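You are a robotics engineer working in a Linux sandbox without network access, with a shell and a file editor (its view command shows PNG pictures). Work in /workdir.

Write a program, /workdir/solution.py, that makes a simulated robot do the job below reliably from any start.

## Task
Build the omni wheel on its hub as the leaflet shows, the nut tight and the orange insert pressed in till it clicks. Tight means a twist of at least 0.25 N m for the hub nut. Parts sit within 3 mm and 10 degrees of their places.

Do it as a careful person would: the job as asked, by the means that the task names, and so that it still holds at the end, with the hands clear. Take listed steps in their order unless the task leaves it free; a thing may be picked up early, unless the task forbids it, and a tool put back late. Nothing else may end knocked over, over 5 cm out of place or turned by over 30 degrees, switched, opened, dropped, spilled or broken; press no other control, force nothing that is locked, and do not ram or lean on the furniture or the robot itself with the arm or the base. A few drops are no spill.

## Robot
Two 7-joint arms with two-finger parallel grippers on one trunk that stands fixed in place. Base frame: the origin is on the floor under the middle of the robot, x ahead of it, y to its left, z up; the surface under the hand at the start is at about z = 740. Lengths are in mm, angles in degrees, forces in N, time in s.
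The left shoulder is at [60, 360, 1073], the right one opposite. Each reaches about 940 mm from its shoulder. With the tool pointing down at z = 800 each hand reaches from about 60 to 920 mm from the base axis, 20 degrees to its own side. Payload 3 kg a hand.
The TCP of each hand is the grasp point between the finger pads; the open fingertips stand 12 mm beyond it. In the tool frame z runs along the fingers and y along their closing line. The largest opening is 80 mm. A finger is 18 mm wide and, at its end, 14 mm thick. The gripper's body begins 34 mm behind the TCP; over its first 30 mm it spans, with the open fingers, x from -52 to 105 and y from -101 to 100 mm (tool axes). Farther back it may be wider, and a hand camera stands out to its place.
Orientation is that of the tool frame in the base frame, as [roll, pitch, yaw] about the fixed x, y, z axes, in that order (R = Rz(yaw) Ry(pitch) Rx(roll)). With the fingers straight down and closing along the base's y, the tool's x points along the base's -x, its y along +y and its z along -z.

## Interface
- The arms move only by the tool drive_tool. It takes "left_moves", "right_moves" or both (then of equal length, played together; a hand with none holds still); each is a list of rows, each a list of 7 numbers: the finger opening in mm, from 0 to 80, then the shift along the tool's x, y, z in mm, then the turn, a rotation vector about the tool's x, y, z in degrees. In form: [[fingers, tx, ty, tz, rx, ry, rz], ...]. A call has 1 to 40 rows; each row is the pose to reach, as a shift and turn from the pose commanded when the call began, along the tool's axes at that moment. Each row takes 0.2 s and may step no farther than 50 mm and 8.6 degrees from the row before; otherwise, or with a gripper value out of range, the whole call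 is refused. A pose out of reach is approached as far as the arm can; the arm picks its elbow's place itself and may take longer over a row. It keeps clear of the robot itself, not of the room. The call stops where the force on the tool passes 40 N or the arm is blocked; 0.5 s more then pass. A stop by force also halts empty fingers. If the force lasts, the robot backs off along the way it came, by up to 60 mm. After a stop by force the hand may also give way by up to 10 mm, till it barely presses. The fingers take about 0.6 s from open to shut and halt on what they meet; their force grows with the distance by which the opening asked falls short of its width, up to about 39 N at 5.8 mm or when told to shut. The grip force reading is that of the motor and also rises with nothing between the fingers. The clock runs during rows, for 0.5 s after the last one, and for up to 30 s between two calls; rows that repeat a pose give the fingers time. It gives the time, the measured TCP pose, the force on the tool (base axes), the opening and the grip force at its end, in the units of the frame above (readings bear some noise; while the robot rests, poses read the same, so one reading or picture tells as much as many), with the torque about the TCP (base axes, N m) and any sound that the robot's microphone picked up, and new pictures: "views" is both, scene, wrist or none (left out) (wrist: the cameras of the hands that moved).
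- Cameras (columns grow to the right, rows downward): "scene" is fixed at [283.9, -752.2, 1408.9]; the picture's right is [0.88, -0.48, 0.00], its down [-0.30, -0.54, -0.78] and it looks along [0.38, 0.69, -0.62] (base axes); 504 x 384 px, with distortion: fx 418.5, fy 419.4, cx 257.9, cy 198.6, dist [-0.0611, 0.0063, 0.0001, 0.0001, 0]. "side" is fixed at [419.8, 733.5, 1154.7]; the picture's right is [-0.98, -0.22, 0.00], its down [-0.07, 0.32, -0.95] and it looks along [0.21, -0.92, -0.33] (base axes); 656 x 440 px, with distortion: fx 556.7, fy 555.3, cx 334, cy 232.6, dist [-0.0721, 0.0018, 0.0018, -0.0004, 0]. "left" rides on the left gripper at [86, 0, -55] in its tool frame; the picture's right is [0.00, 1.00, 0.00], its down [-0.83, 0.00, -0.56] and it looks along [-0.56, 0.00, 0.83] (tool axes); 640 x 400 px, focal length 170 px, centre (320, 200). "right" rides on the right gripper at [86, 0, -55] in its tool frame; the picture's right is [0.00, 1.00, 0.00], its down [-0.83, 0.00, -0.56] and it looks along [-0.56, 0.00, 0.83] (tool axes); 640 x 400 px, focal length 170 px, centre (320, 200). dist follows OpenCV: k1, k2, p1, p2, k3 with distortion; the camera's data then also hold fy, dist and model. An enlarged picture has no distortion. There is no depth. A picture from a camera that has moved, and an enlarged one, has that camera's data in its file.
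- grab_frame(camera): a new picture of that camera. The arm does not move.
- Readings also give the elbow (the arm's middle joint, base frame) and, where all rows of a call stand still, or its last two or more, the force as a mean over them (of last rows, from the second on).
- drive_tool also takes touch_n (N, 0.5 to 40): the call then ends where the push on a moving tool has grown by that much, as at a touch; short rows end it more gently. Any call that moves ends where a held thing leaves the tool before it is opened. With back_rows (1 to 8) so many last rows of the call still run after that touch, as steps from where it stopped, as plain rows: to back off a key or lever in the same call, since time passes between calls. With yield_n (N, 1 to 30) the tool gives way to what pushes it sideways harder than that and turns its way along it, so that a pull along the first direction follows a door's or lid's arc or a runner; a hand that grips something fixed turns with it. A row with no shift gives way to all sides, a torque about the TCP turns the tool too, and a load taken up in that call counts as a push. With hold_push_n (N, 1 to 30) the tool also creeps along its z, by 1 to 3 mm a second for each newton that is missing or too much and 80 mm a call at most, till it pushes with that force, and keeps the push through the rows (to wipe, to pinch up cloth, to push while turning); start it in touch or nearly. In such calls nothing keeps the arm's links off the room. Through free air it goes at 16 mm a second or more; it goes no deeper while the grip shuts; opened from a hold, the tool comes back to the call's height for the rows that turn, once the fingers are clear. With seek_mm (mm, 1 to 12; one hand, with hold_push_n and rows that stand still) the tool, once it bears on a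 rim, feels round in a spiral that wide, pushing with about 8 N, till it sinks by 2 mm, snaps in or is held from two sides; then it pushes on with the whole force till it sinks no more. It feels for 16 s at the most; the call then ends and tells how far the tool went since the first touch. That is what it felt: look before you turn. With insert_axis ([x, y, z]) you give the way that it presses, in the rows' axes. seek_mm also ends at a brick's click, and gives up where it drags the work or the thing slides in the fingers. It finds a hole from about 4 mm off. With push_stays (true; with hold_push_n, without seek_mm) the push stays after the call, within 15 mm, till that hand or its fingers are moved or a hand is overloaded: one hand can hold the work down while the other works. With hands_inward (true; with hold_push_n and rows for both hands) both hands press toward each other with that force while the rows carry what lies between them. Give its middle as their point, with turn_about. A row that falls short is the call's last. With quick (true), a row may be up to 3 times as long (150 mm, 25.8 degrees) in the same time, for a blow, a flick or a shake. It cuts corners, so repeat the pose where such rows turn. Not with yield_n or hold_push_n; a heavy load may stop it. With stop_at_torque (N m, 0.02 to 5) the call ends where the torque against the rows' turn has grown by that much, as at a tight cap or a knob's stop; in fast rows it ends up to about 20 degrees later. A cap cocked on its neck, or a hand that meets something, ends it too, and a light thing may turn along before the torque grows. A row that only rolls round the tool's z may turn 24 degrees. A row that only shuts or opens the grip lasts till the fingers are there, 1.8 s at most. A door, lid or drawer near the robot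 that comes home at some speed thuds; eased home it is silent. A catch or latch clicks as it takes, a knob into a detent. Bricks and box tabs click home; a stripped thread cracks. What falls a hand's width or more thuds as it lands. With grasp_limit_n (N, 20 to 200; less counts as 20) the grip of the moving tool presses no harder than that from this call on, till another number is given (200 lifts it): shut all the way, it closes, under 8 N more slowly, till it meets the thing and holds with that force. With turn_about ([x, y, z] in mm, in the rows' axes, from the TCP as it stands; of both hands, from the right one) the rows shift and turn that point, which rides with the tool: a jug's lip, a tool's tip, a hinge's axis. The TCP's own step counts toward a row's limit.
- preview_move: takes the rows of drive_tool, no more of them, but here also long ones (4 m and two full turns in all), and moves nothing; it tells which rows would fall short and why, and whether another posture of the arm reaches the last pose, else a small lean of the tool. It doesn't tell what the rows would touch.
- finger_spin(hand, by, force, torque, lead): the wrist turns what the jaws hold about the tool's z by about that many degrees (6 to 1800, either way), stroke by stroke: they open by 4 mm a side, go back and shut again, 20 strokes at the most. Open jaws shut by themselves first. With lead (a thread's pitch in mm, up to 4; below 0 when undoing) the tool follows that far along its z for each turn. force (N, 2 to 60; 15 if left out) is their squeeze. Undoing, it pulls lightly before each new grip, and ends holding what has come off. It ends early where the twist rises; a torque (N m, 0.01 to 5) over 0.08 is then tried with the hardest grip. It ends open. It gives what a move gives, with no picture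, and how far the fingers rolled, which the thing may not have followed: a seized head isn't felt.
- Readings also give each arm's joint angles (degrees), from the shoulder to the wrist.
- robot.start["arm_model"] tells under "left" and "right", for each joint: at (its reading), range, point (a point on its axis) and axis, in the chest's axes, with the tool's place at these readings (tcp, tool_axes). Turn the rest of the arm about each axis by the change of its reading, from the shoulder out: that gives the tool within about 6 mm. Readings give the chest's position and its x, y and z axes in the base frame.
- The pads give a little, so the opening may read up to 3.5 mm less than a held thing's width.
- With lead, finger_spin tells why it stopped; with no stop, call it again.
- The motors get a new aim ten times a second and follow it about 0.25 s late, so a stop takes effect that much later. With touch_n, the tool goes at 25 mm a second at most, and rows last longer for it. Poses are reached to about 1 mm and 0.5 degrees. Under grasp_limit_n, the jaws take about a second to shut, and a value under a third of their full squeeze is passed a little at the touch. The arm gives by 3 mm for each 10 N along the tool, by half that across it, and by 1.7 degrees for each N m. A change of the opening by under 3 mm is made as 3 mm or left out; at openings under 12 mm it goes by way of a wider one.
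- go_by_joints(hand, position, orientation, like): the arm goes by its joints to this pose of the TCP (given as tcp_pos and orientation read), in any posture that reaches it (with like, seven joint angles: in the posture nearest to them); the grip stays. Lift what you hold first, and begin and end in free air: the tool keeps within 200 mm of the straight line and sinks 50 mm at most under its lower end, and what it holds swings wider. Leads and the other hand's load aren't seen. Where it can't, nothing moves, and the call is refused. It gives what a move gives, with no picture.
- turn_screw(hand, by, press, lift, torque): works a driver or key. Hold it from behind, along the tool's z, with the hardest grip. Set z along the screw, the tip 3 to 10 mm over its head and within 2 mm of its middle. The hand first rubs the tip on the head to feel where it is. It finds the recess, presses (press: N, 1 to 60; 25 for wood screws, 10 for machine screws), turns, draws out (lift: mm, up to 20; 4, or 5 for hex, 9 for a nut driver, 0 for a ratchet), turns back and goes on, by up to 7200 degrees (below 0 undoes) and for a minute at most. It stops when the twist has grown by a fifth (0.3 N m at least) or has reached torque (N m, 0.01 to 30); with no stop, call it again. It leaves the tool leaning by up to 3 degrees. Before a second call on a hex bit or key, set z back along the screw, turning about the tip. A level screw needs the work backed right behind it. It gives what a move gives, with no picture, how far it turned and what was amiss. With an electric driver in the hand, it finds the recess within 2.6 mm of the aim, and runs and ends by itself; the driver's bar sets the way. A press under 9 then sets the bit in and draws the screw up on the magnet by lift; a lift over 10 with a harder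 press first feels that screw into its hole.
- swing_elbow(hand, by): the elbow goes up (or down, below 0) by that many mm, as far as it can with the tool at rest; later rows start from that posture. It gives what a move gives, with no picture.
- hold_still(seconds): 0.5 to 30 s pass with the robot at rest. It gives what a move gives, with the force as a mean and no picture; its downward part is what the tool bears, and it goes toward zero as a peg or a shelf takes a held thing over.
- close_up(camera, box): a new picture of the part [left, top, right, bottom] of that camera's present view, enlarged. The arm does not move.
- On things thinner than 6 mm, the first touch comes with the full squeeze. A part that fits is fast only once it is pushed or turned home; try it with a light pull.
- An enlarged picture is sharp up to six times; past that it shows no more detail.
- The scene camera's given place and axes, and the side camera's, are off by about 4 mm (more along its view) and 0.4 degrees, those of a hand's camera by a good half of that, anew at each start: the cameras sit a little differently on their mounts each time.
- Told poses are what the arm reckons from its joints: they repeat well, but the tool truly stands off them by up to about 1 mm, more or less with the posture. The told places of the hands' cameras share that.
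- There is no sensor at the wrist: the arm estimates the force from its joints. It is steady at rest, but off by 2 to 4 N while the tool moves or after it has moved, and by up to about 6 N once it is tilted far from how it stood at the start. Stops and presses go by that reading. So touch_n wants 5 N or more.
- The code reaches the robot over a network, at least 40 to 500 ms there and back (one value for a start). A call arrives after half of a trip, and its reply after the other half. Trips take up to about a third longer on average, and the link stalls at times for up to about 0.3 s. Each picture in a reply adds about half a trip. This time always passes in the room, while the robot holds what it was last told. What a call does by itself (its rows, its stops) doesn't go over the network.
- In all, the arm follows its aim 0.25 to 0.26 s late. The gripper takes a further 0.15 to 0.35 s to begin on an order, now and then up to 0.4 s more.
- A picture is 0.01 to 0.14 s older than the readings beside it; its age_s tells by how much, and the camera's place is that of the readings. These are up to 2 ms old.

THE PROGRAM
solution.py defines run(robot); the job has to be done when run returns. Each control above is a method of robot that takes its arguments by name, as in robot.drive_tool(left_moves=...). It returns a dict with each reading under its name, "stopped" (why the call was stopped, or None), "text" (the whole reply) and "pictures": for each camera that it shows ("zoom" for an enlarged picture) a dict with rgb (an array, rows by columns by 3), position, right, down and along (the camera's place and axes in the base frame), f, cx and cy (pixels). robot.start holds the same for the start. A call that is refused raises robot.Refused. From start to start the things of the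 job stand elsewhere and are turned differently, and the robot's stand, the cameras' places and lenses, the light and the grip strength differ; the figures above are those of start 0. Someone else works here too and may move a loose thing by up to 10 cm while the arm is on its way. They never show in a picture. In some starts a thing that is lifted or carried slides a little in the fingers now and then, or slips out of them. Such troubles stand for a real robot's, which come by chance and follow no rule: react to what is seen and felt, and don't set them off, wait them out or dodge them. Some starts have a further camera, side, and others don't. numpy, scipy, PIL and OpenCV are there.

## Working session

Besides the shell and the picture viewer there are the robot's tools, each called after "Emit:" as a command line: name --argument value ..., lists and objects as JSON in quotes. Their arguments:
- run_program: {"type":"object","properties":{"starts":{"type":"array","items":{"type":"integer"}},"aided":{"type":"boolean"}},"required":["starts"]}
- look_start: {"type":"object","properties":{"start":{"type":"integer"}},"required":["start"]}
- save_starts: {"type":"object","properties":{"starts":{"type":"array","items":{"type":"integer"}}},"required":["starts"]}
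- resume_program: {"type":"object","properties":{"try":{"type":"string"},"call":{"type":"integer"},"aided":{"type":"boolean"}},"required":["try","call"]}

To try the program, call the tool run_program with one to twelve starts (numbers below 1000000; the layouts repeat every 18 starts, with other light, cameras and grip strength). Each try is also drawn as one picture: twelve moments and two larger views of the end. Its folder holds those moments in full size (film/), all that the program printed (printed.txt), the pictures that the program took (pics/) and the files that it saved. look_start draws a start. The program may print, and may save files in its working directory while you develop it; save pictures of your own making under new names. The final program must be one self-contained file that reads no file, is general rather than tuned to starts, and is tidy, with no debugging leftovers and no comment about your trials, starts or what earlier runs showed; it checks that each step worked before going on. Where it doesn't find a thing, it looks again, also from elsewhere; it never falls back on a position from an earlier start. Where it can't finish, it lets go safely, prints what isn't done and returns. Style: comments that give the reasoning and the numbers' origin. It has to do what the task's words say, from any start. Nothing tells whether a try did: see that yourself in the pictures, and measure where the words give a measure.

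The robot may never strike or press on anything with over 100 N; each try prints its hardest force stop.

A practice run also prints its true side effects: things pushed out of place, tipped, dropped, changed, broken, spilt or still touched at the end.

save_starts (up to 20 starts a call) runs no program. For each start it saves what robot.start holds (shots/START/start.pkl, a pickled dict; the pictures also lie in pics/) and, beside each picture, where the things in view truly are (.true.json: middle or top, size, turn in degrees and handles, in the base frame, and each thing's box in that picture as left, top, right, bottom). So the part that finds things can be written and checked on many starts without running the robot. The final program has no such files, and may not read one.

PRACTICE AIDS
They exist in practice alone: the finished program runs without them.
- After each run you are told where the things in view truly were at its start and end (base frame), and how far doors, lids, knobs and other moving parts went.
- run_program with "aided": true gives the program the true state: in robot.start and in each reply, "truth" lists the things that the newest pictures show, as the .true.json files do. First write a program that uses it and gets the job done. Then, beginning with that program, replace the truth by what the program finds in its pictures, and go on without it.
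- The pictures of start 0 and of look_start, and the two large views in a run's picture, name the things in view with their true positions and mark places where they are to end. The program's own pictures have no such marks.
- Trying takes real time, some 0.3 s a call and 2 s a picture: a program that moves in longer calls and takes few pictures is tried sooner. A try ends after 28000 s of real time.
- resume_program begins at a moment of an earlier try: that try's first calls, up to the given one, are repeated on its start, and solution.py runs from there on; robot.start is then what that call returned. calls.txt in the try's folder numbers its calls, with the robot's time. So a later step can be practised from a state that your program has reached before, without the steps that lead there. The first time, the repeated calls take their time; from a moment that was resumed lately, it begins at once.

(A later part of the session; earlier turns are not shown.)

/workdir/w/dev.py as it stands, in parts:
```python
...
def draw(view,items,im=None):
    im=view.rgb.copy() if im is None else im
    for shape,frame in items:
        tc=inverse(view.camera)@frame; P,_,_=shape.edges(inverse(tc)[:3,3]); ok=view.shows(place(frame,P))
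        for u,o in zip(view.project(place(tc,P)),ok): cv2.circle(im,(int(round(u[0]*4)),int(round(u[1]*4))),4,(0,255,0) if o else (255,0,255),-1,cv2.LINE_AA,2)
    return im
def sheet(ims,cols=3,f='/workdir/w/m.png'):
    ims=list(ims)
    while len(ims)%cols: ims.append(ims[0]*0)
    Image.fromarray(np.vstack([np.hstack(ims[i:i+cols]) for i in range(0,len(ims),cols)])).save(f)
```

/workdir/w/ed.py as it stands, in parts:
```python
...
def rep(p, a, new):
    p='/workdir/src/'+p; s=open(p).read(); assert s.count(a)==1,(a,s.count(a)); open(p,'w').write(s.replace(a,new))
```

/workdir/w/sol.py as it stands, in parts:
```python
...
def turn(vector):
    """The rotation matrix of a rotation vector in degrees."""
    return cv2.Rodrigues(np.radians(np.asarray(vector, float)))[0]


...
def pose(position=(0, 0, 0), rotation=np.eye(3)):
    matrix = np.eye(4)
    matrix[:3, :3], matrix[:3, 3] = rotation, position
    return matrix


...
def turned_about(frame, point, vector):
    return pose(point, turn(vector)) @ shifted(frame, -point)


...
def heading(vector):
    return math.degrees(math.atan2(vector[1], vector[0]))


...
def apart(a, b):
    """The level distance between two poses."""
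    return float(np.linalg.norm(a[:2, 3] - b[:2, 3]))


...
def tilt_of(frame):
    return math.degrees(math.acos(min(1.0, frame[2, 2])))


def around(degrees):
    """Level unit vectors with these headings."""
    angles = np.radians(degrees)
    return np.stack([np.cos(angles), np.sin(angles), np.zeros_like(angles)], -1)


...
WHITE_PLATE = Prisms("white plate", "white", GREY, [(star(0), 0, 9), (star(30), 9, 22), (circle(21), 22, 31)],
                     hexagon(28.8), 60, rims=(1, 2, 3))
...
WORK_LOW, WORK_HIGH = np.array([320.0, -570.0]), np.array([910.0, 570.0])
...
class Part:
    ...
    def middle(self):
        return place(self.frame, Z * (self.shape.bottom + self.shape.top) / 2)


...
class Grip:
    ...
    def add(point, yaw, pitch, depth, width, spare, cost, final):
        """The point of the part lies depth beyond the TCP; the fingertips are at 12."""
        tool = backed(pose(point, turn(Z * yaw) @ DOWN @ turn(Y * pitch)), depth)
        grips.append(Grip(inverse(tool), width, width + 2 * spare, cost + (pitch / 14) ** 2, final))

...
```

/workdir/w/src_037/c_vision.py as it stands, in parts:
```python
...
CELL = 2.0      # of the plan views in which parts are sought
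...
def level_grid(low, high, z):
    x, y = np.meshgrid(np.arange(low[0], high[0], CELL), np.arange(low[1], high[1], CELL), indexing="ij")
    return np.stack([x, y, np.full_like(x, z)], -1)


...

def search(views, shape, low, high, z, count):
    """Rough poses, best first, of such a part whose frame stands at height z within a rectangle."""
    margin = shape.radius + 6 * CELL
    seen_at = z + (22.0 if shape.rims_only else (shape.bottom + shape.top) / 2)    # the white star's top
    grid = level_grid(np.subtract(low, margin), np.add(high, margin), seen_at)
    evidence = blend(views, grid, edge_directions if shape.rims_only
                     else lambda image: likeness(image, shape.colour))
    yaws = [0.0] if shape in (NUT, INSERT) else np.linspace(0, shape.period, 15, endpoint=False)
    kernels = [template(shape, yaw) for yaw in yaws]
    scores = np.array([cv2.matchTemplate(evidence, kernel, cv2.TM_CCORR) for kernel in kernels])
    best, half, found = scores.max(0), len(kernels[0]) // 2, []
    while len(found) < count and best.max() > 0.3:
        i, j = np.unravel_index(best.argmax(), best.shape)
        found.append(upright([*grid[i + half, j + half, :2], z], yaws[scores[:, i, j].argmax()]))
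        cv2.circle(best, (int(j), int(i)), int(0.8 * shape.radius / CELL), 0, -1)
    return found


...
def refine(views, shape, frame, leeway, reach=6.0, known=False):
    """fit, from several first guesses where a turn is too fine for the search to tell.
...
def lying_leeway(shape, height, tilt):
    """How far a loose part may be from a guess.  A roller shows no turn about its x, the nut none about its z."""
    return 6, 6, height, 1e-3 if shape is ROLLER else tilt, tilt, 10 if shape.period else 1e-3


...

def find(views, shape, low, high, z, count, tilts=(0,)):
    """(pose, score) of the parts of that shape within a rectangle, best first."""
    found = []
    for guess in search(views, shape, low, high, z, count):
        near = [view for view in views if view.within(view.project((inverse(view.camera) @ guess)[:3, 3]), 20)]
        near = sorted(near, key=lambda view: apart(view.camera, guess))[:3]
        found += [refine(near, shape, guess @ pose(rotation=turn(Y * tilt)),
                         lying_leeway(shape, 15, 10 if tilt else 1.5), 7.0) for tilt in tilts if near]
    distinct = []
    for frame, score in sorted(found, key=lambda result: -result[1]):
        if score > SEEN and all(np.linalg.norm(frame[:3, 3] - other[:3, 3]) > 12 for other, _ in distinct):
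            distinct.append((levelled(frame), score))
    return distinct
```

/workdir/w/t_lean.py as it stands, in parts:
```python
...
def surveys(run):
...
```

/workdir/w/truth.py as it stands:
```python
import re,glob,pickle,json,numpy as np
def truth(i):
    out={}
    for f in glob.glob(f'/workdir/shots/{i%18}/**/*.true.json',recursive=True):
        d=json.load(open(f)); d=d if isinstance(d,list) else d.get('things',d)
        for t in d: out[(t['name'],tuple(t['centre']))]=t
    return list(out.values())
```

```bash
cd /workdir && sed -n 340,680p src/f_job.py; cat w/t_lean.py; cat w/x_drop.py; cat w/x_twice.py
```

```text
                for plan in list_plans(self.arms, self.heights(part), part, goals, True):
                    plan.cost += 0.7 * rank
                    plans.append(plan)
                if plans and min(plan.cost for plan in plans) < 1.5 + 0.7 * rank:
                    break
            plan = self.choose(plans)
            awkward = not plan or plan.cost > 8     # at the edge of the reach, or steeply leaned and cramped
            if awkward and any(self.make_room(part) for part in ([plan.part] if plan else parts)):
                continue
            if not plan:
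                raise Trouble(f"no grip takes a {shape.name} to the wheel")
            return plan

    def clear_around(self):
        """Move parts away while it is still easy, if the growing wheel would make them hard to grip."""
        lower = [Part(ROLLER, seat) for seat in seats(Part(BOTTOM_PLATE, self.wheel))]
        rest = [Part(shape, self.wheel @ pose(Z * level)) for shape, level in LEVEL.items()]
        both = lower + rest[:1] + [Part(ROLLER, seat) for seat in seats(rest[0])]
        before = {ROLLER: lower if self.wanting(ROLLER) > 6 else both, WHITE_PLATE: lower,
                  TOP_PLATE: both, NUT: both + rest[1:2], INSERT: both + rest[1:3]}
        now = with_parts(self.ground, self.built)
        for part in sorted(self.loose, key=lambda part: -part.frame[0, 3]):
            if 70 < apart(part.frame, self.wheel) < 190:
                later = grip_cost(self.arms, with_parts(now, before[part.shape]), part, True)
                while later > 5 and later > grip_cost(self.arms, now, part, False) + 1:
                    if not self.make_room(part) or self.was_moved(part):
                        break


# ------------------------------------------------------------------ assembly

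def seats(plate):
    """The poses of the six rollers in the bottom plate or in the white one."""
    top, first = (0, 0) if plate.shape is BOTTOM_PLATE else (22, 30)
    return [plate.frame @ upright(Z * (top - SEAT_DEPTH), first + yaw) @ upright(X * SEAT_RADIUS, 90)
            for yaw in SIXTHS]


def ring(radius, count):
    """Nudges (x, y, yaw) all round."""
    return [(x, y, 0) for x, y, _ in radius * around(np.arange(count) * 360 / count)]


class Builder(Handler):
    """The steps of the leaflet, and how to go on after a mishap."""

    def __init__(self, robot):
        super().__init__(robot)
        self.clicked = False

    def empty_seats(self):
        return [seat for seat in seats(self.plate)
                if not any(np.linalg.norm(part.frame[:3, 3] - seat[:3, 3]) < 8 for part in self.built)]

    def plate_view(self, arm):
        return self.look(arm, place(self.plate.frame, Z * min(self.plate.shape.top, 22)), 68)

    def measure_plate(self, views):
        """The uppermost plate as an arm sees it from where it stands."""
        plate = self.plate
        frame, score = best_fit(refine(views, plate.shape, plate.frame @ spun(by), (2, 2, 1, 0.1, 0.1, 3), 3.0)
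                                for by in (0, 4, -4))
        if score < SEEN:
            raise Trouble(f"the {plate.shape.name} on the hub could not be made out")
        # The wheel doesn't shift, but the hub may turn some degrees in its foot, and a plate on the hub.
        plate.frame = upright(plate.frame[:3, 3], heading(frame[:3, 0]))
        return Part(plate.shape, frame)

    def tool_for(self, arm, goal, planned):
        """The tool pose that puts the part, as it is now held, at the goal.  Of the turns that
        leave the part looking the same, the one nearest to the planned pose is taken."""
        shape, tool = arm.load.shape, goal @ inverse(arm.grip.held)
        options = [goal @ turned @ inverse(goal) @ tool for turned in likenesses(shape, True)[1]]
        if shape is ROLLER or shape is NUT:     # round things may be turned freely about their axis
            axis = goal[:3, 0] if shape is ROLLER else goal[:3, 2]
            rest = [axis * (axis @ turn_vector(planned[:3, :3] @ option[:3, :3].T)) for option in options]
            options = [turned_about(option, goal[:3, 3], by) for option, by in zip(options, rest)]
        return min(options, key=lambda option: angle_between(option, planned))

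    def is_filled(self, views, seat):
        """A pin that rests on the plate beside its notch would lift the roller's middle by 2.2 mm,
        shift it by over 1 mm, and tilt it by 7 degrees."""
        frame, score = refine(views, ROLLER, seat, (1, 1, 0.3, 1e-3, 0.7, 3), 4.0)
        return (score > SEEN and np.linalg.norm(frame[:3, 3] - seat[:3, 3]) < 2.2
                and abs(frame[:3, 0] @ seat[:3, 0]) > math.cos(math.radians(4.5)))

    def seat_roller(self):
        plan = self.plan_for(ROLLER, [shifted(seat, Z * 3.5) for seat in self.empty_seats()])
        arm = plan.arm
        self.pick(plan)
        self.travel(arm, shifted(plan.put, Z * 22))
        # The barrel has 0.65 mm of play at each end, about what sight and arm achieve; where it
        # lands on the plate, it is tried a little to either side.
        for attempt, (along, across) in enumerate(((0, 0), (0, 0), (0.6, 0), (-0.6, 0), (0, 0.8), (0, -0.8),
                                                   (1.2, 0), (-1.2, 0))):
            if attempt < 2:
                self.measure_held(arm)
                seen = self.measure_plate([self.plate_view(arm)])
                seat = min(seats(seen), key=lambda seat: apart(seat, plan.goal))
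            tool = self.tool_for(arm, seat @ pose([along, across, 0]), plan.put)
            # The fingertips stop just over the plate, and the roller falls the last millimetre.
            tips = place(tool, np.array(list(itertools.product((-9, 9), (-29, 29), (12,)))))[:, 2].min()
            tool = shifted(tool, Z * max(0.5, seat[2, 3] + SEAT_DEPTH + 0.6 - tips))
            entry = seat[2, 3] + SEAT_DEPTH + ROLLER.END + 1.5 - (tool @ arm.grip.held)[2, 3]
            arm.align(shifted(tool, Z * entry), 0.22)
            arm.lower(arm.pose[2, 3] - tool[2, 3], 5)
            if (arm.pose @ arm.grip.held)[2, 3] < seat[2, 3] + SEAT_DEPTH + 0.8:
                break
            arm.line(shifted(tool, Z * (22 if attempt == 0 else entry + 1)), step=5)
        else:
            raise Trouble("a roller did not go into its seat")
        part = self.let_go(arm)
        if not self.is_filled([self.look(arm, seat[:3, 3], 32)], seat):
            self.loose.append(part)
            raise Trouble("a roller does not lie right in its seat")
        self.built.append(Part(ROLLER, shifted(plan.goal, -Z * 3.5)))

    def plan_to_hub(self, shape):
        return self.plan_for(shape, [pose(self.wheel[:3, 3] + Z * LEVEL[shape], self.plate.frame[:3, :3])])

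    def fetch(self, plan):
        """Measure the wheel from the posture that will place the part, fetch the part, and hold it
        over the hub.  Gives the part's goal."""
        arm, shape = plan.arm, plan.part.shape
        goal = self.measure_goal(arm, shape, plan.put)
        self.pick(plan)
        self.travel(arm, shifted(plan.put, Z * (THREAD_TOP - LEVEL[shape] + 10)))
        self.measure_held(arm)
        tool = self.tool_for(arm, goal, plan.put)
        if clearance(self.heights(), tool, hand_skin(arm.grip.width, release_opening(arm.grip), 0.0)) < -1.5:
            raise Trouble(f"the {shape.name} has slid too far in the fingers")
        return goal

    def measure_goal(self, arm, shape, tool):
        """A plate's, the nut's or the insert's place, as seen from over the tool pose that will put it there."""
        arm.opening = 80.0
        self.travel(arm, shifted(tool, Z * (THREAD_TOP - LEVEL[shape] + 25)))
        view = self.plate_view(arm)
        seen = self.measure_plate([view])
        goal = upright(place(seen.frame, Z * (LEVEL[shape] - LEVEL.get(seen.shape, 0))), heading(seen.frame[:3, 0]))
        if shape in (NUT, INSERT):      # these go by the hub's own top, not by a plate that has play on it
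            view = arm.look(place(self.wheel, Z * THREAD_TOP), 22)
            hub, score = refine([view], HUB, goal @ pose(-Z * LEVEL[shape]), (1, 1, 0.2, 1e-3, 1e-3, 1e-3), 1.5)
            if score > SEEN:
                goal[:2, 3] = hub[:2, 3]
        elif not all(self.is_filled([view], seat) for seat in seats(seen)):
            raise Trouble(f"a roller is missing under the {shape.name}")
        return goal

    def confirm(self, arm, shape, goal, within):
        """Enter the part as built if it is seen in its place."""
        view = self.look(arm, place(goal, Z * shape.top / 2), shape.radius + 8)
        frame, score = refine([view], shape, goal, (0.7, 0.7, 3, 2, 2, 4 if shape.period else 1e-3), 4.0, known=True)
        if score < SEEN or abs(frame[2, 3] - goal[2, 3]) > within or tilt_of(frame) > 3:
            raise Trouble(f"the {shape.name} does not sit in its place")
        self.built.append(Part(shape, upright(self.wheel[:3, 3] + Z * LEVEL[shape], heading(frame[:3, 0]))))

    def work_down(self, plan, goal, enough, nudges):
        """Lower the held part over the hub till it is within enough mm of its goal.  Where it
        catches, lift it a little and try again, shifted and turned by each nudge in turn."""
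        arm, shape = plan.arm, plan.part.shape
        short = THREAD_TOP - LEVEL[shape]
        for x, y, yaw in nudges:
            tool = self.tool_for(arm, goal @ upright([x, y, 0], yaw), plan.put)
            arm.align(shifted(tool, Z * (short + 2)), 0.25)
            arm.lower(arm.pose[2, 3] - tool[2, 3] + 1, 6)
            self.measure_held(arm)      # the touch may have moved it between the pads
            short = (arm.pose @ arm.grip.held)[2, 3] - goal[2, 3]
            if short < enough:
                return
            arm.line(shifted(arm.pose, Z * 2))
        raise Trouble(f"the {shape.name} caught on the hub")

    def mount_plate(self, shape):
        plan = self.plan_to_hub(shape)
        arm, goal = plan.arm, self.fetch(plan)
        # It has 0.4 mm of play on the hexagon, and its gaps must pass all six rollers' ends.
        self.work_down(plan, goal, 2.0, ring(0, 2) + [(0, 0, yaw) for yaw in (0.6, -0.6, 1.2, -1.2)] + ring(0.6, 6))
        self.let_go(arm)
        arm.line(shifted(arm.pose, Z * 25))
        self.confirm(arm, shape, goal, 2.0)

    def mount_nut(self):
        plan = self.plan_to_hub(NUT)
        arm = plan.arm
        if self.on_thread(plan.part):
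            self.pick(plan)
            goal = pose([*plan.part.frame[:2, 3], plan.goal[2, 3]])
        else:
            goal = self.fetch(plan)
            # From 9 mm over its place, the nut slips some 5 mm down before the thread takes it.
            self.work_down(plan, goal, 6.5, ring(0, 2) + ring(1, 6))
        # Grip anew, with the tool on the hub's axis and the fingertips 4 mm over the nut's underside.
        height = (arm.pose @ arm.grip.held)[2, 3] + 4 + 12
        arm.load = None
        arm.set_opening(58)
        arm.align(pointing_down([*goal[:2, 3], height], yaw_and_lean(arm.pose)[0]), 0.5)
        # It takes about three turns, made in calls of half a minute.  The stop is set a fifth over the twist
        # asked for, since a weak grip slips from about 0.35 N m on.  A last stroke adds what the pads can carry.
        if not any(arm.spin(by, 20, share * TIGHT) for by, share in [(420, 1.2)] * 4 + [(45, 1.08)]):
            raise Trouble(f"the nut turns without coming to a twist of {TIGHT} N m")
        arm.spin(25, 60, 1.8 * TIGHT)
        self.square_wheel(arm)
        arm.line(shifted(arm.pose, Z * 45))
        self.confirm(arm, NUT, goal, 1.5)

    def square_wheel(self, arm):
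        """Tightening turns the hub through its play in the foot, about 4 degrees.  With the fingers
        still round the nut, turn it back, with far less twist than would loosen the nut."""
        seen = self.measure_plate([self.plate_view(arm)])
        by = wrap(heading(self.wheel[:3, 0]) - heading(seen.frame[:3, 0]), 60)
        if abs(by) > 1:
            arm.set_opening(0)
            arm.line(turned_about(arm.pose, arm.pose[:3, 3], Z * by), stop_at_torque=0.4 * TIGHT)
            arm.set_opening(58)

    def mount_insert(self):
        plan = self.plan_to_hub(INSERT)
        arm, goal = plan.arm, self.fetch(plan)
        # The bore has a sharp rim, and takes the shank from 0.5 mm off.  Let go on the rim, 6.5 mm up,
        # the insert would topple; from half way in, it slides on to its catch.
        self.work_down(plan, goal, 3.5, ring(0, 3) + ring(0.5, 6) + ring(1, 8))
        self.clicked = self.clicked or arm.heard_click
        self.let_go(arm)
        # Between the pads it would slide and swing under the 20 N that it takes, so the shut fingertips press it.
        top = pointing_down(place(goal, Z * (INSERT.top + 12)), yaw_and_lean(arm.pose)[0])
        arm.set_opening(0)
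        for force in (25, 30, 30):
            if not self.clicked:
                arm.align(shifted(top, Z * 6), 0.5)
                arm.lower(8, 5)
                arm.press(force)
                self.clicked = arm.heard_click
        arm.line(shifted(top, Z * 20), step=5)
        arm.opening = 60.0
        arm.line(shifted(top, Z * 30))
        if not self.clicked:
            raise Trouble("the insert did not click")
        self.confirm(arm, INSERT, goal, 2.0)

    def wanted(self):
        """What is next on the leaflet, if anything."""
        if not self.has(TOP_PLATE) and self.empty_seats():
            return ROLLER
        return next((shape for shape in LEVEL if not self.has(shape)), None)

    def build(self):
        while shape := self.wanted():
            with contextlib.suppress(Outdated):
                if shape is ROLLER:
                    self.seat_roller()
                elif shape is NUT:
                    self.mount_nut()
                elif shape is INSERT:
                    self.mount_insert()
                else:
                    self.clear_around()
                    self.mount_plate(shape)

    def free_hands(self):
        """Put down what is still held, and rise clear of whatever may have fallen on the wheel."""
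        for arm in self.arms:
            if arm.load:
                self.set_down(arm)
            elif arm.pose[2, 3] < 890:
                if arm.opening == 0 and arm.width > 1:
                    arm.set_opening(min(arm.width + 7, 80))
                arm.line(backed(arm.pose, BACK_OFF), step=5)
                arm.line(shifted(arm.pose, Z * max(0.0, 890 - arm.pose[2, 3])))

    def inspect_rollers(self, views):
        """See which seats are filled.  Gives any other rollers on the wheel."""
        seen = self.measure_plate(views)
        level = seats(seen)[0][2, 3]
        self.built = [part for part in self.built if part.shape is not ROLLER or part.frame[2, 3] < level - 8]
        self.built += [Part(ROLLER, seat) for seat, there in zip(seats(self.plate), seats(seen))
                       if self.is_filled(views, there)]
        centre = self.wheel[:2, 3]
        # One that has fallen on the plate may lie tilted, with a pin down in a gap.
        found = find(views, ROLLER, centre - 66, centre + 66, level + 8, 9, (0, -25, 25))
        return [Part(ROLLER, frame) for frame, _ in found if frame[2, 3] > level - 10
                and not any(np.linalg.norm(frame[:3, 3] - part.frame[:3, 3]) < 10 for part in self.built)]

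    def inspect_wheel(self):
        """After a mishap, see what is on the hub.  Gives the parts that lie there out of place."""
        views = self.wheel_views(min(self.arms, key=lambda arm: arm in self.parked), ((70, 0, 10), (-70, 0, 10)))
        shape, centre = self.wanted(), self.wheel[:2, 3]
        if shape is not ROLLER:
            level = self.wheel[2, 3] + LEVEL[shape]
            heights = np.arange(level - 4, self.wheel[2, 3] + THREAD_TOP + 5, 6)
            found = [result for z in heights for result in find(views, shape, centre - 50, centre + 50, z, 1)
                     if result[0][2, 3] > level - (4 if shape.radius > 50 else 14)]
            if found:
                frame = best_fit(found)[0]
                home = apart(frame, self.wheel) < 3 and frame[2, 3] < level + 1.5 and tilt_of(frame) < 3
                if not home or shape is NUT or shape is INSERT and not self.clicked:
                    return [Part(shape, frame)]
                self.built.append(Part(shape, upright([*centre, level], heading(frame[:3, 0]))))
        return [] if self.has(TOP_PLATE) else self.inspect_rollers(views)

    def take_stock(self):
        self.free_hands()
        strays = self.inspect_wheel() if self.built and self.wanted() else []
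        self.survey()
        self.loose = strays + [part for part in self.loose
                               if all(np.linalg.norm(part.middle - stray.middle) > 12 for stray in strays)]
        for part in strays:     # it is in the way, and is fetched anew from the table
            self.move_aside(part)
        self.clear_around()

    def undone(self):
        return ", ".join(f"{self.wanting(shape)} x {shape.name}" for shape in GRIPS if self.wanting(shape))


def run(robot):
    builder = Builder(robot)
    setbacks = collections.Counter()    # by how many parts were in place
    while max(setbacks.values(), default=0) < PATIENCE:
        try:
            builder.take_stock()
            builder.build()
            break
        except (Trouble, robot.Refused) as trouble:
            print("Looking again, since", trouble)
            setbacks[len(builder.built)] += 1
    for _ in range(3):
        try:
            builder.free_hands()
            for arm in builder.arms:
                builder.park(arm)
            break
        except Trouble as trouble:
            print("The hands are not clear yet, since", trouble)
    print(f"Not done. Still to be fitted: {builder.undone()}." if builder.undone() else "The wheel is built.")
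from fits import *
import json, sol
def surveys(run):
    F=load(run); arms={}
    for d in F:
        for v in d['V']: arms[v.arm.side]=v.arm
    for s in('left','right'):
        if s not in arms: arms[s]=FA(s); arms[s].white=list(arms.values())[0].white
    hub=[v.hub for d in F for v in d['V'] if v.hub is not None][-1]
    S=[]
    for f in sorted(glob.glob(f'/workdir/runs/{run}/pics/*_zoom.json')):
        j=json.load(open(f))
        if abs(j['position'][2]-1025)>4: continue
        j['rgb']=np.array(Image.open(f[:-4]+'png').convert('RGB'))
        a=FA('x'); a.width=40; a.pose=np.eye(4); v=View(j,a); v.tool=v.told@inverse(CAMERA)
        v.arm=arms['left' if v.tool[1,3]>0 else 'right']; S.append(v)
    return [S[k:k+12] for k in range(0,len(S)-11,12)],hub
if __name__=='__main__':
    SS,wheel=surveys('037_start138'); print(len(SS),wheel[:3,3])
    ims=[]
    for V in SS[1:3]:
        shape=WHITE_PLATE
        grid=level_grid(WORK_LOW-72,WORK_HIGH+72,780)
        ev=blend(V,grid,edge_directions)
        sc=np.array([cv2.matchTemplate(ev,template(shape,y),cv2.TM_CCORR) for y in np.linspace(0,60,15,endpoint=False)]).max(0)
        h=(len(template(shape,0))//2); b=sc.copy()
        for _ in range(6):
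            i,j=np.unravel_index(b.argmax(),b.shape); print(grid[i+h,j+h,:2],round(float(b.max()),2),end='; '); cv2.circle(b,(int(j),int(i)),24,-1,-1)
        print()
        im=np.clip(blend(V,grid,lambda i:i)*130,0,255).astype(np.uint8)[h:-h,h:-h]
        dens=cv2.filter2D(np.linalg.norm(ev,axis=-1),-1,disc(28)/disc(28).sum())[h:-h,h:-h]
        ims+=[im,np.repeat(np.clip(sc*600,0,255).astype(np.uint8)[...,None],3,2),np.repeat(np.clip(dens*400,0,255).astype(np.uint8)[...,None],3,2)]
    sheet([i[::-1,::-1] for i in ims],3)

_rng = np.random.default_rng()
_DROPS = {"roller": set(_rng.choice(12, 3, replace=False) + 1), ["white plate", "top plate"][_rng.integers(2)]: {1}, "nut": {1}, "insert": {1} if _rng.random() < DROP_INSERT else set()}
_count = collections.Counter()
_armed = [None]
def _after_pick(s, r, plan):
    name = plan.part.shape.name
    _count[name] += 1
    if _count[name] in _DROPS.get(name, ()): _armed[0] = plan.arm
_wrap(Handler, "pick", after=_after_pick)
_rows = Arm.rows
def rows(s, poses):
    out = _rows(s, poses)
    if _armed[0] is s and s.load and len(out) > 3:
        _armed[0] = None
        k = int(_rng.integers(0, len(out) - 1)) if _rng.random() < 0.7 else 0
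        log("DROP", s.load.shape.name, "row", k, "of", len(out), poses[k][:3, 3])
        print("drop", s.load.shape.name, k, len(out), poses[min(k + 1, len(out) - 1)][:3, 3].round())
        out += [list(out[-1]) for _ in range(7)]
        for row in out[k:k + 4]: row[0] = min(80.0, s.width + 10)
    return out
Arm.rows = rows

_ts = Builder.take_stock
def take_stock(s):
    if not s.built:
        _ts(s)
    _ts(s)
Builder.take_stock = take_stock
```

```bash
cd /workdir && cat w/fits.py w/dev.py | head -120; ls runs/037_start138; tail -40 runs/037_start138/log.txt | cut -c1-200
```

```text
from dev import *
def load(run):
    out=[];ims={}
    with open(f'/workdir/runs/{run}/fits.pkl','rb') as f:
        while True:
            try: d=pickle.load(f)
            except EOFError: break
            V=[]
            for v in d['views']:
                if v['jpg'] is not None: ims[v['key']]=v['jpg']
                a=FA(v['side']); a.mount=v['mount']; a.white=v['white']
                w=View.__new__(View); w.arm=a; w.png=ims[v['key']]
                for k in('focal','centre','told','tool','width','hub'): setattr(w,k,v[k])
                V.append(w)
            d['V']=V; d['S']={s.name:s for s in [*GRIPS,BOTTOM_PLATE,HUB]}[d['shape']]; out.append(d)
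    return out
def ready(d):
    for w in d['V']:
        if not hasattr(w,'rgb'): w.rgb=cv2.imdecode(w.png,1)
    return d['V']
def pic(d,k=0,frame=None):
    im=draw(ready(d)[k],[(d['S'],d['result'][0] if frame is None else frame)]); cv2.putText(im,f"{d['call']} {d['shape']} {d['result'][1]:.2f}",(5,20),0,.6,(255,255,0),2); return im
if __name__=='__main__':
    ims=[]
    for a in sys.argv[1:]:
        if '_start' in a: F=load(a); continue
        c,_,k=a.partition(':'); ds=[d for d in F if d['call']==int(c)]; ims.append(pic(ds[int(k or -1)]))
    sheet(ims,min(3,len(ims)))
import sys,pickle,glob,time; sys.path[:0]=['/workdir','/workdir/w']
src=''.join(open(f).read() for f in sorted(glob.glob('/workdir/src/*.py')))
open('/workdir/w/sol.py','w').write(src)
from sol import *
from truth import truth
from PIL import Image
np.set_printoptions(precision=2,suppress=True,linewidth=170)
class FA:
    def __init__(s,side): s.side=side; s.mount=np.eye(4); s.white=np.ones(3)
def mkviews(D,arms=None):
    arms=arms or {s:FA(s) for s in('left','right')}; V=[]
    for d in D:
        a=arms[d['side']]; a.pose=d['tool']; a.width=d['width']; V.append(View(d['pic'],a))
    return V,arms
def survey_views(i):
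    V,arms=mkviews(pickle.load(open(f'/workdir/data/survey{i}.pkl','rb')))
    for a in arms.values(): a.white=white_gains([v for v in V if v.arm is a])
    return V,arms
def draw(view,items,im=None):
    im=view.rgb.copy() if im is None else im
    for shape,frame in items:
        tc=inverse(view.camera)@frame; P,_,_=shape.edges(inverse(tc)[:3,3]); ok=view.shows(place(frame,P))
        for u,o in zip(view.project(place(tc,P)),ok): cv2.circle(im,(int(round(u[0]*4)),int(round(u[1]*4))),4,(0,255,0) if o else (255,0,255),-1,cv2.LINE_AA,2)
    return im
def sheet(ims,cols=3,f='/workdir/w/m.png'):
    ims=list(ims)
    while len(ims)%cols: ims.append(ims[0]*0)
    Image.fromarray(np.vstack([np.hstack(ims[i:i+cols]) for i in range(0,len(ims),cols)])).save(f)
calls.txt
film
film.png
fits.pkl
joints.txt
log.txt
pics
printed.txt
solution.py
[ 281  528.4]    fit roller 0.59 [687.73 111.97 770.95] h-176.6 t0.7 d[ 0.67 -0.26  0.2 ][ 0.    0.74 -0.03]
[ 281  528.4]    fit roller 0.82 [645.21  83.13 770.8 ] h-116.8 t0.2 d[0.15 0.01 0.06][-0.   -0.22 -0.26]
[ 281  528.4]    fit roller 0.88 [648.42  31.63 770.8 ] h-56.0 t0.2 d[0.07 0.04 0.14][0.   0.07 0.62]
[ 281  528.4]    fit roller 0.82 [695.22   8.68 770.76] h3.5 t0.1 d[0.64 0.11 0.15][ 0.   -0.14  0.12]
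[ 281  528.4]    fit roller 0.69 [738.39  37.31 770.59] h63.2 t0.1 d[ 0.56 -0.45 -0.04][ 0.    0.1  -0.25]
[ 281  528.4]    find roller [([648, 32, 771], 0.88), ([645, 83, 771], 0.82), ([695, 9, 771], 0.78), ([738, 37, 771], 0.69), ([737, 84, 766], 0.6), ([688, 111, 770], 0.49)]
[ 308  578.0]    find roller [([411, 160, 750], 0.96), ([528, 313, 750], 0.96), ([770, -218, 750], 0.95), ([573, -260, 750], 0.94), ([626, 334, 750], 0.9), ([512, -18, 749], 0.85), ([645, 83, 771], 0.
[ 308  578.0]    find white plate []
[ 308  578.0]    find top plate [([781, -101, 741], 0.88)]
[ 308  578.0]    find nut [([503, -182, 740], 0.92)]
[ 308  578.0]    find insert [([647, -230, 741], 0.88)]
[ 308  578.0] survey 9 leaflet 861.9771043145156
[ 308  578.0] TROUBLE no loose white plate is in sight
[ 313  601.2]    find white plate []
[ 313  601.2]    find white plate []
[ 313  601.2]    find white plate []
[ 313  601.2]    find white plate []
[ 313  601.2]    find white plate []
[ 313  601.2]    find white plate []
[ 313  601.2]    find white plate []
[ 313  601.2]    find white plate []
[ 313  601.2]    find white plate []
[ 313  601.2]    find white plate []
[ 313  601.2]    fit bottom plate 0.75 [691.28  60.27 773.62] h33.4 t0.1 d[ 0.32 -0.3   0.27][0.13 0.02 0.03]
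[ 313  601.2]    fit bottom plate 0.75 [691.28  60.27 773.62] h33.4 t0.1 d[ 0.3  -0.32  0.27][ 0.13  0.02 -3.97]
[ 313  601.2]    fit bottom plate 0.75 [691.28  60.27 773.62] h33.4 t0.1 d[ 0.34 -0.28  0.27][0.13 0.03 4.02]
[ 313  601.2]    fit roller 0.66 [734.58  88.03 770.94] h123.3 t0.1 d[-0.71  0.27  0.14][-0.    0.   -0.13]
[ 313  601.2]    fit roller 0.60 [687.57 112.04 771.21] h-176.5 t0.5 d[ 0.59 -0.2   0.29][-0.    0.55  0.04]
[ 313  601.2]    fit roller 0.82 [645.02  83.12 770.94] h-116.8 t0.3 d[0.24 0.1  0.01][ 0.    0.2  -0.23]
[ 313  601.2]    fit roller 0.87 [648.21  31.88 770.85] h-56.1 t0.2 d[-0.05  0.12  0.01][ 0.   -0.34  0.5 ]
[ 313  601.2]    fit roller 0.81 [695.04   9.06 770.72] h3.6 t0.3 d[ 0.67  0.36 -0.01][-0.    0.18  0.18]
[ 313  601.2]    fit roller 0.72 [738.09  37.59 770.74] h63.2 t0.3 d[ 0.63 -0.32  0.03][ 0.    0.31 -0.22]
[ 313  601.2]    find roller [([648, 32, 771], 0.87), ([645, 83, 771], 0.82), ([694, 9, 772], 0.76), ([738, 38, 771], 0.72), ([734, 88, 772], 0.66), ([688, 112, 771], 0.6)]
[ 339  648.6]    find roller [([528, 313, 750], 0.97), ([770, -218, 750], 0.95), ([626, 334, 750], 0.92), ([573, -260, 750], 0.9), ([411, 161, 750], 0.9), ([695, 9, 771], 0.85), ([512, -18, 749], 0.83
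[ 339  648.6]    find white plate []
[ 339  648.6]    find top plate [([781, -102, 741], 0.86)]
[ 339  648.6]    find nut [([503, -182, 740], 0.82)]
[ 339  648.6]    find insert [([648, -229, 740], 0.93)]
[ 339  648.6] survey 9 leaflet 861.9771043145156
[ 339  648.6] TROUBLE no loose white plate is in sight
```

```bash
cd /workdir && cp -r src w/src_pre_lean && cat > /tmp/e1.py <<'EOF'
from ed import *
rep('c_vision.py','''def search(views, shape, low, high, z, count):
    """Rough poses, best first, of such a part whose frame stands at height z within a rectangle."""
    margin = shape.radius + 6 * CELL
    seen_at = z + (22.0 if shape.rims_only else (shape.bottom + shape.top) / 2)    # the white star's top
    grid = level_grid(np.subtract(low, margin), np.add(high, margin), seen_at)
''','''def outline_height(shape):
    """Where a plan view shows the part best: the white star by its top, the others by their middle."""
    return 22.0 if shape.rims_only else (shape.bottom + shape.top) / 2


def search(views, shape, low, high, z, count):
    """Rough poses, best first, of such a part whose frame stands at height z within a rectangle."""
    margin = shape.radius + 6 * CELL
    grid = level_grid(np.subtract(low, margin), np.add(high, margin), z + outline_height(shape))
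''')
rep('c_vision.py','''best.max() > 0.3:''','''best.max() > (0.2 if shape.rims_only else 0.3):''')
rep('c_vision.py','''def find(views, shape, low, high, z, count, tilts=(0,)):
    """(pose, score) of the parts of that shape within a rectangle, best first."""
    found = []
''','''def find(views, shape, low, high, z, count, tilts=(0 * Y,)):
    """(pose, score) of the parts of that shape within a rectangle, best first.  Each is tried with
    each of the tilts, which are rotation vectors in its own axes."""
    found = []
''')
rep('c_vision.py','''        found += [refine(near, shape, guess @ pose(rotation=turn(Y * tilt)),
                         lying_leeway(shape, 15, 10 if tilt else 1.5), 7.0) for tilt in tilts if near]
''','''        found += [refine(near, shape, guess @ turned_about(np.eye(4), Z * outline_height(shape), tilt),
                         lying_leeway(shape, 15, 10 if tilt.any() else 1.5), 7.0) for tilt in tilts if near]
''')
rep('f_job.py','''level + 8, 9, (0, -25, 25))''','''level + 8, 9, (0 * Y, -25 * Y, 25 * Y))''')
EOF
PYTHONPATH=w python /tmp/e1.py && cat > w/t_lean2.py <<'EOF'
from t_lean import *
SS,wheel=surveys('037_start138')
ims=[]
for V in SS[1:]:
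    for tilt in (14,28):
        t=time.time()
        r=find(V,WHITE_PLATE,WORK_LOW,WORK_HIGH,740+60*math.sin(math.radians(tilt)),3,tilt*around(np.arange(0,360,45.0)))
        print(tilt,[(Part(WHITE_PLATE,f).middle.round(1),round(tilt_of(f),1),round(heading(f[:3,2])),round(s,2)) for f,s in r],round(time.time()-t,1))
        if r and len(ims)<6:
            f=r[0][0]; v=min(V,key=lambda v:apart(v.camera,f)); ims.append(draw(v,[(WHITE_PLATE,f)]))
if ims: sheet(ims,3)
EOF
cd w && python t_lean2.py
```

```text
14 [(array([722.3, 150.4, 767.2]), 21.4, 56, np.float64(0.49))] 6.0
28 [(array([724.7, 154.7, 777.4]), 22.1, 61, np.float64(0.79))] 4.4
14 [(array([723.9, 167.5, 775.1]), 19.5, 64, np.float64(0.8))] 6.2
28 [] 6.4
14 [(array([724. , 167.5, 774.8]), 19.5, 64, np.float64(0.8))] 6.2
28 [(array([724. , 167.5, 774.8]), 19.5, 64, np.float64(0.8))] 4.7
14 [(array([724.2, 167.6, 774.9]), 19.4, 64, np.float64(0.8))] 6.5
28 [] 6.4
```

View /workdir/w/m.png

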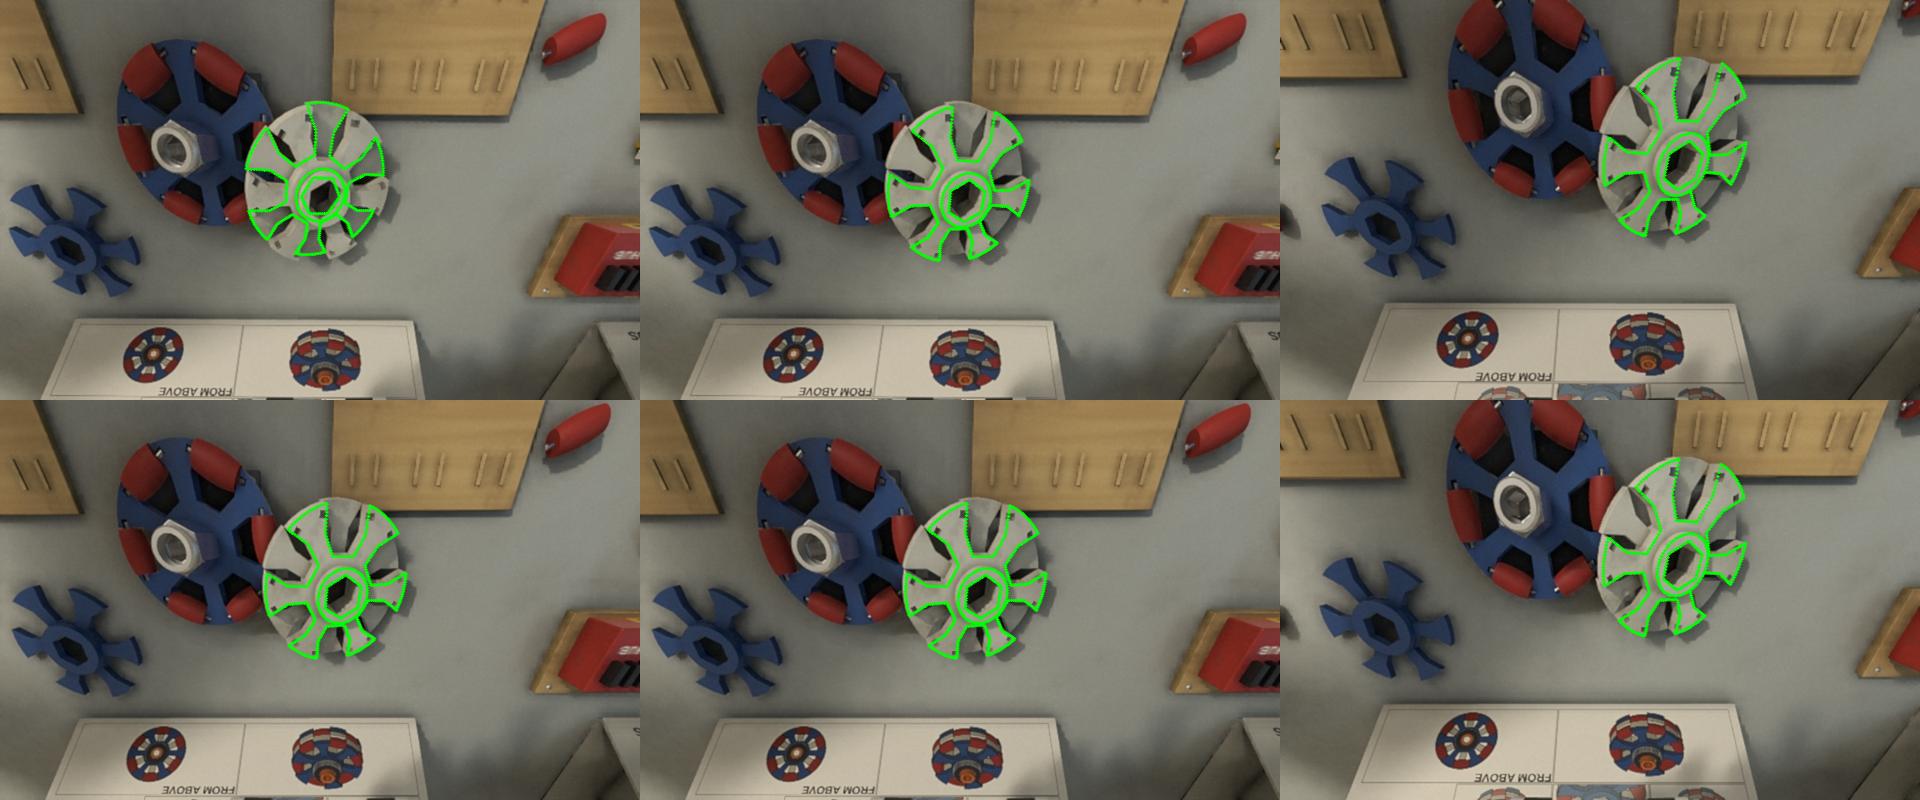

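```bash
cd /workdir && sed -n 165,215p runs/037_start138/calls.txt | cut -c1-170; grep -n "TROUBLE" runs/037_start138/log.txt
```

```text
165 285.0 s drive_tool
166 285.9 s drive_tool
167 286.1 s close_up
168 287.1 s drive_tool
169 288.9 s drive_tool
170 290.9 s drive_tool
171 292.7 s drive_tool
172 296.3 s drive_tool
173 296.5 s close_up
174 296.9 s close_up
175 298.1 s drive_tool
176 299.0 s drive_tool
177 299.9 s drive_tool
178 302.4 s drive_tool
179 303.9 s drive_tool
180 305.6 s drive_tool
181 305.8 s close_up
182 311.5 s drive_tool
183 311.7 s preview_move
184 318.0 s drive_tool
185 319.5 s drive_tool
186 319.7 s close_up
187 323.5 s drive_tool
188 323.7 s close_up
189 324.8 s drive_tool
190 326.5 s drive_tool
191 328.6 s drive_tool
192 330.3 s drive_tool
193 332.9 s drive_tool
194 335.0 s drive_tool
195 336.5 s drive_tool
196 337.4 s drive_tool
197 342.9 s drive_tool
198 345.6 s drive_tool
199 345.8 s close_up
200 351.4 s drive_tool
201 351.6 s close_up
202 359.4 s drive_tool
203 359.6 s close_up
204 362.2 s drive_tool
205 362.4 s close_up
206 365.0 s drive_tool
207 365.2 s close_up
208 368.3 s drive_tool
209 368.5 s close_up
210 371.1 s drive_tool
211 371.3 s close_up
212 373.9 s drive_tool
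213 374.1 s close_up
214 377.1 s drive_tool
215 381.0 s drive_tool
112:[ 193  332.9] TROUBLE the white plate slipped from the fingers
148:[ 240  433.6] TROUBLE the bottom plate on the hub could not be made out
169:[ 276  505.6] TROUBLE no loose white plate is in sight
196:[ 308  578.0] TROUBLE no loose white plate is in sight
223:[ 339  648.6] TROUBLE no loose white plate is in sight
```

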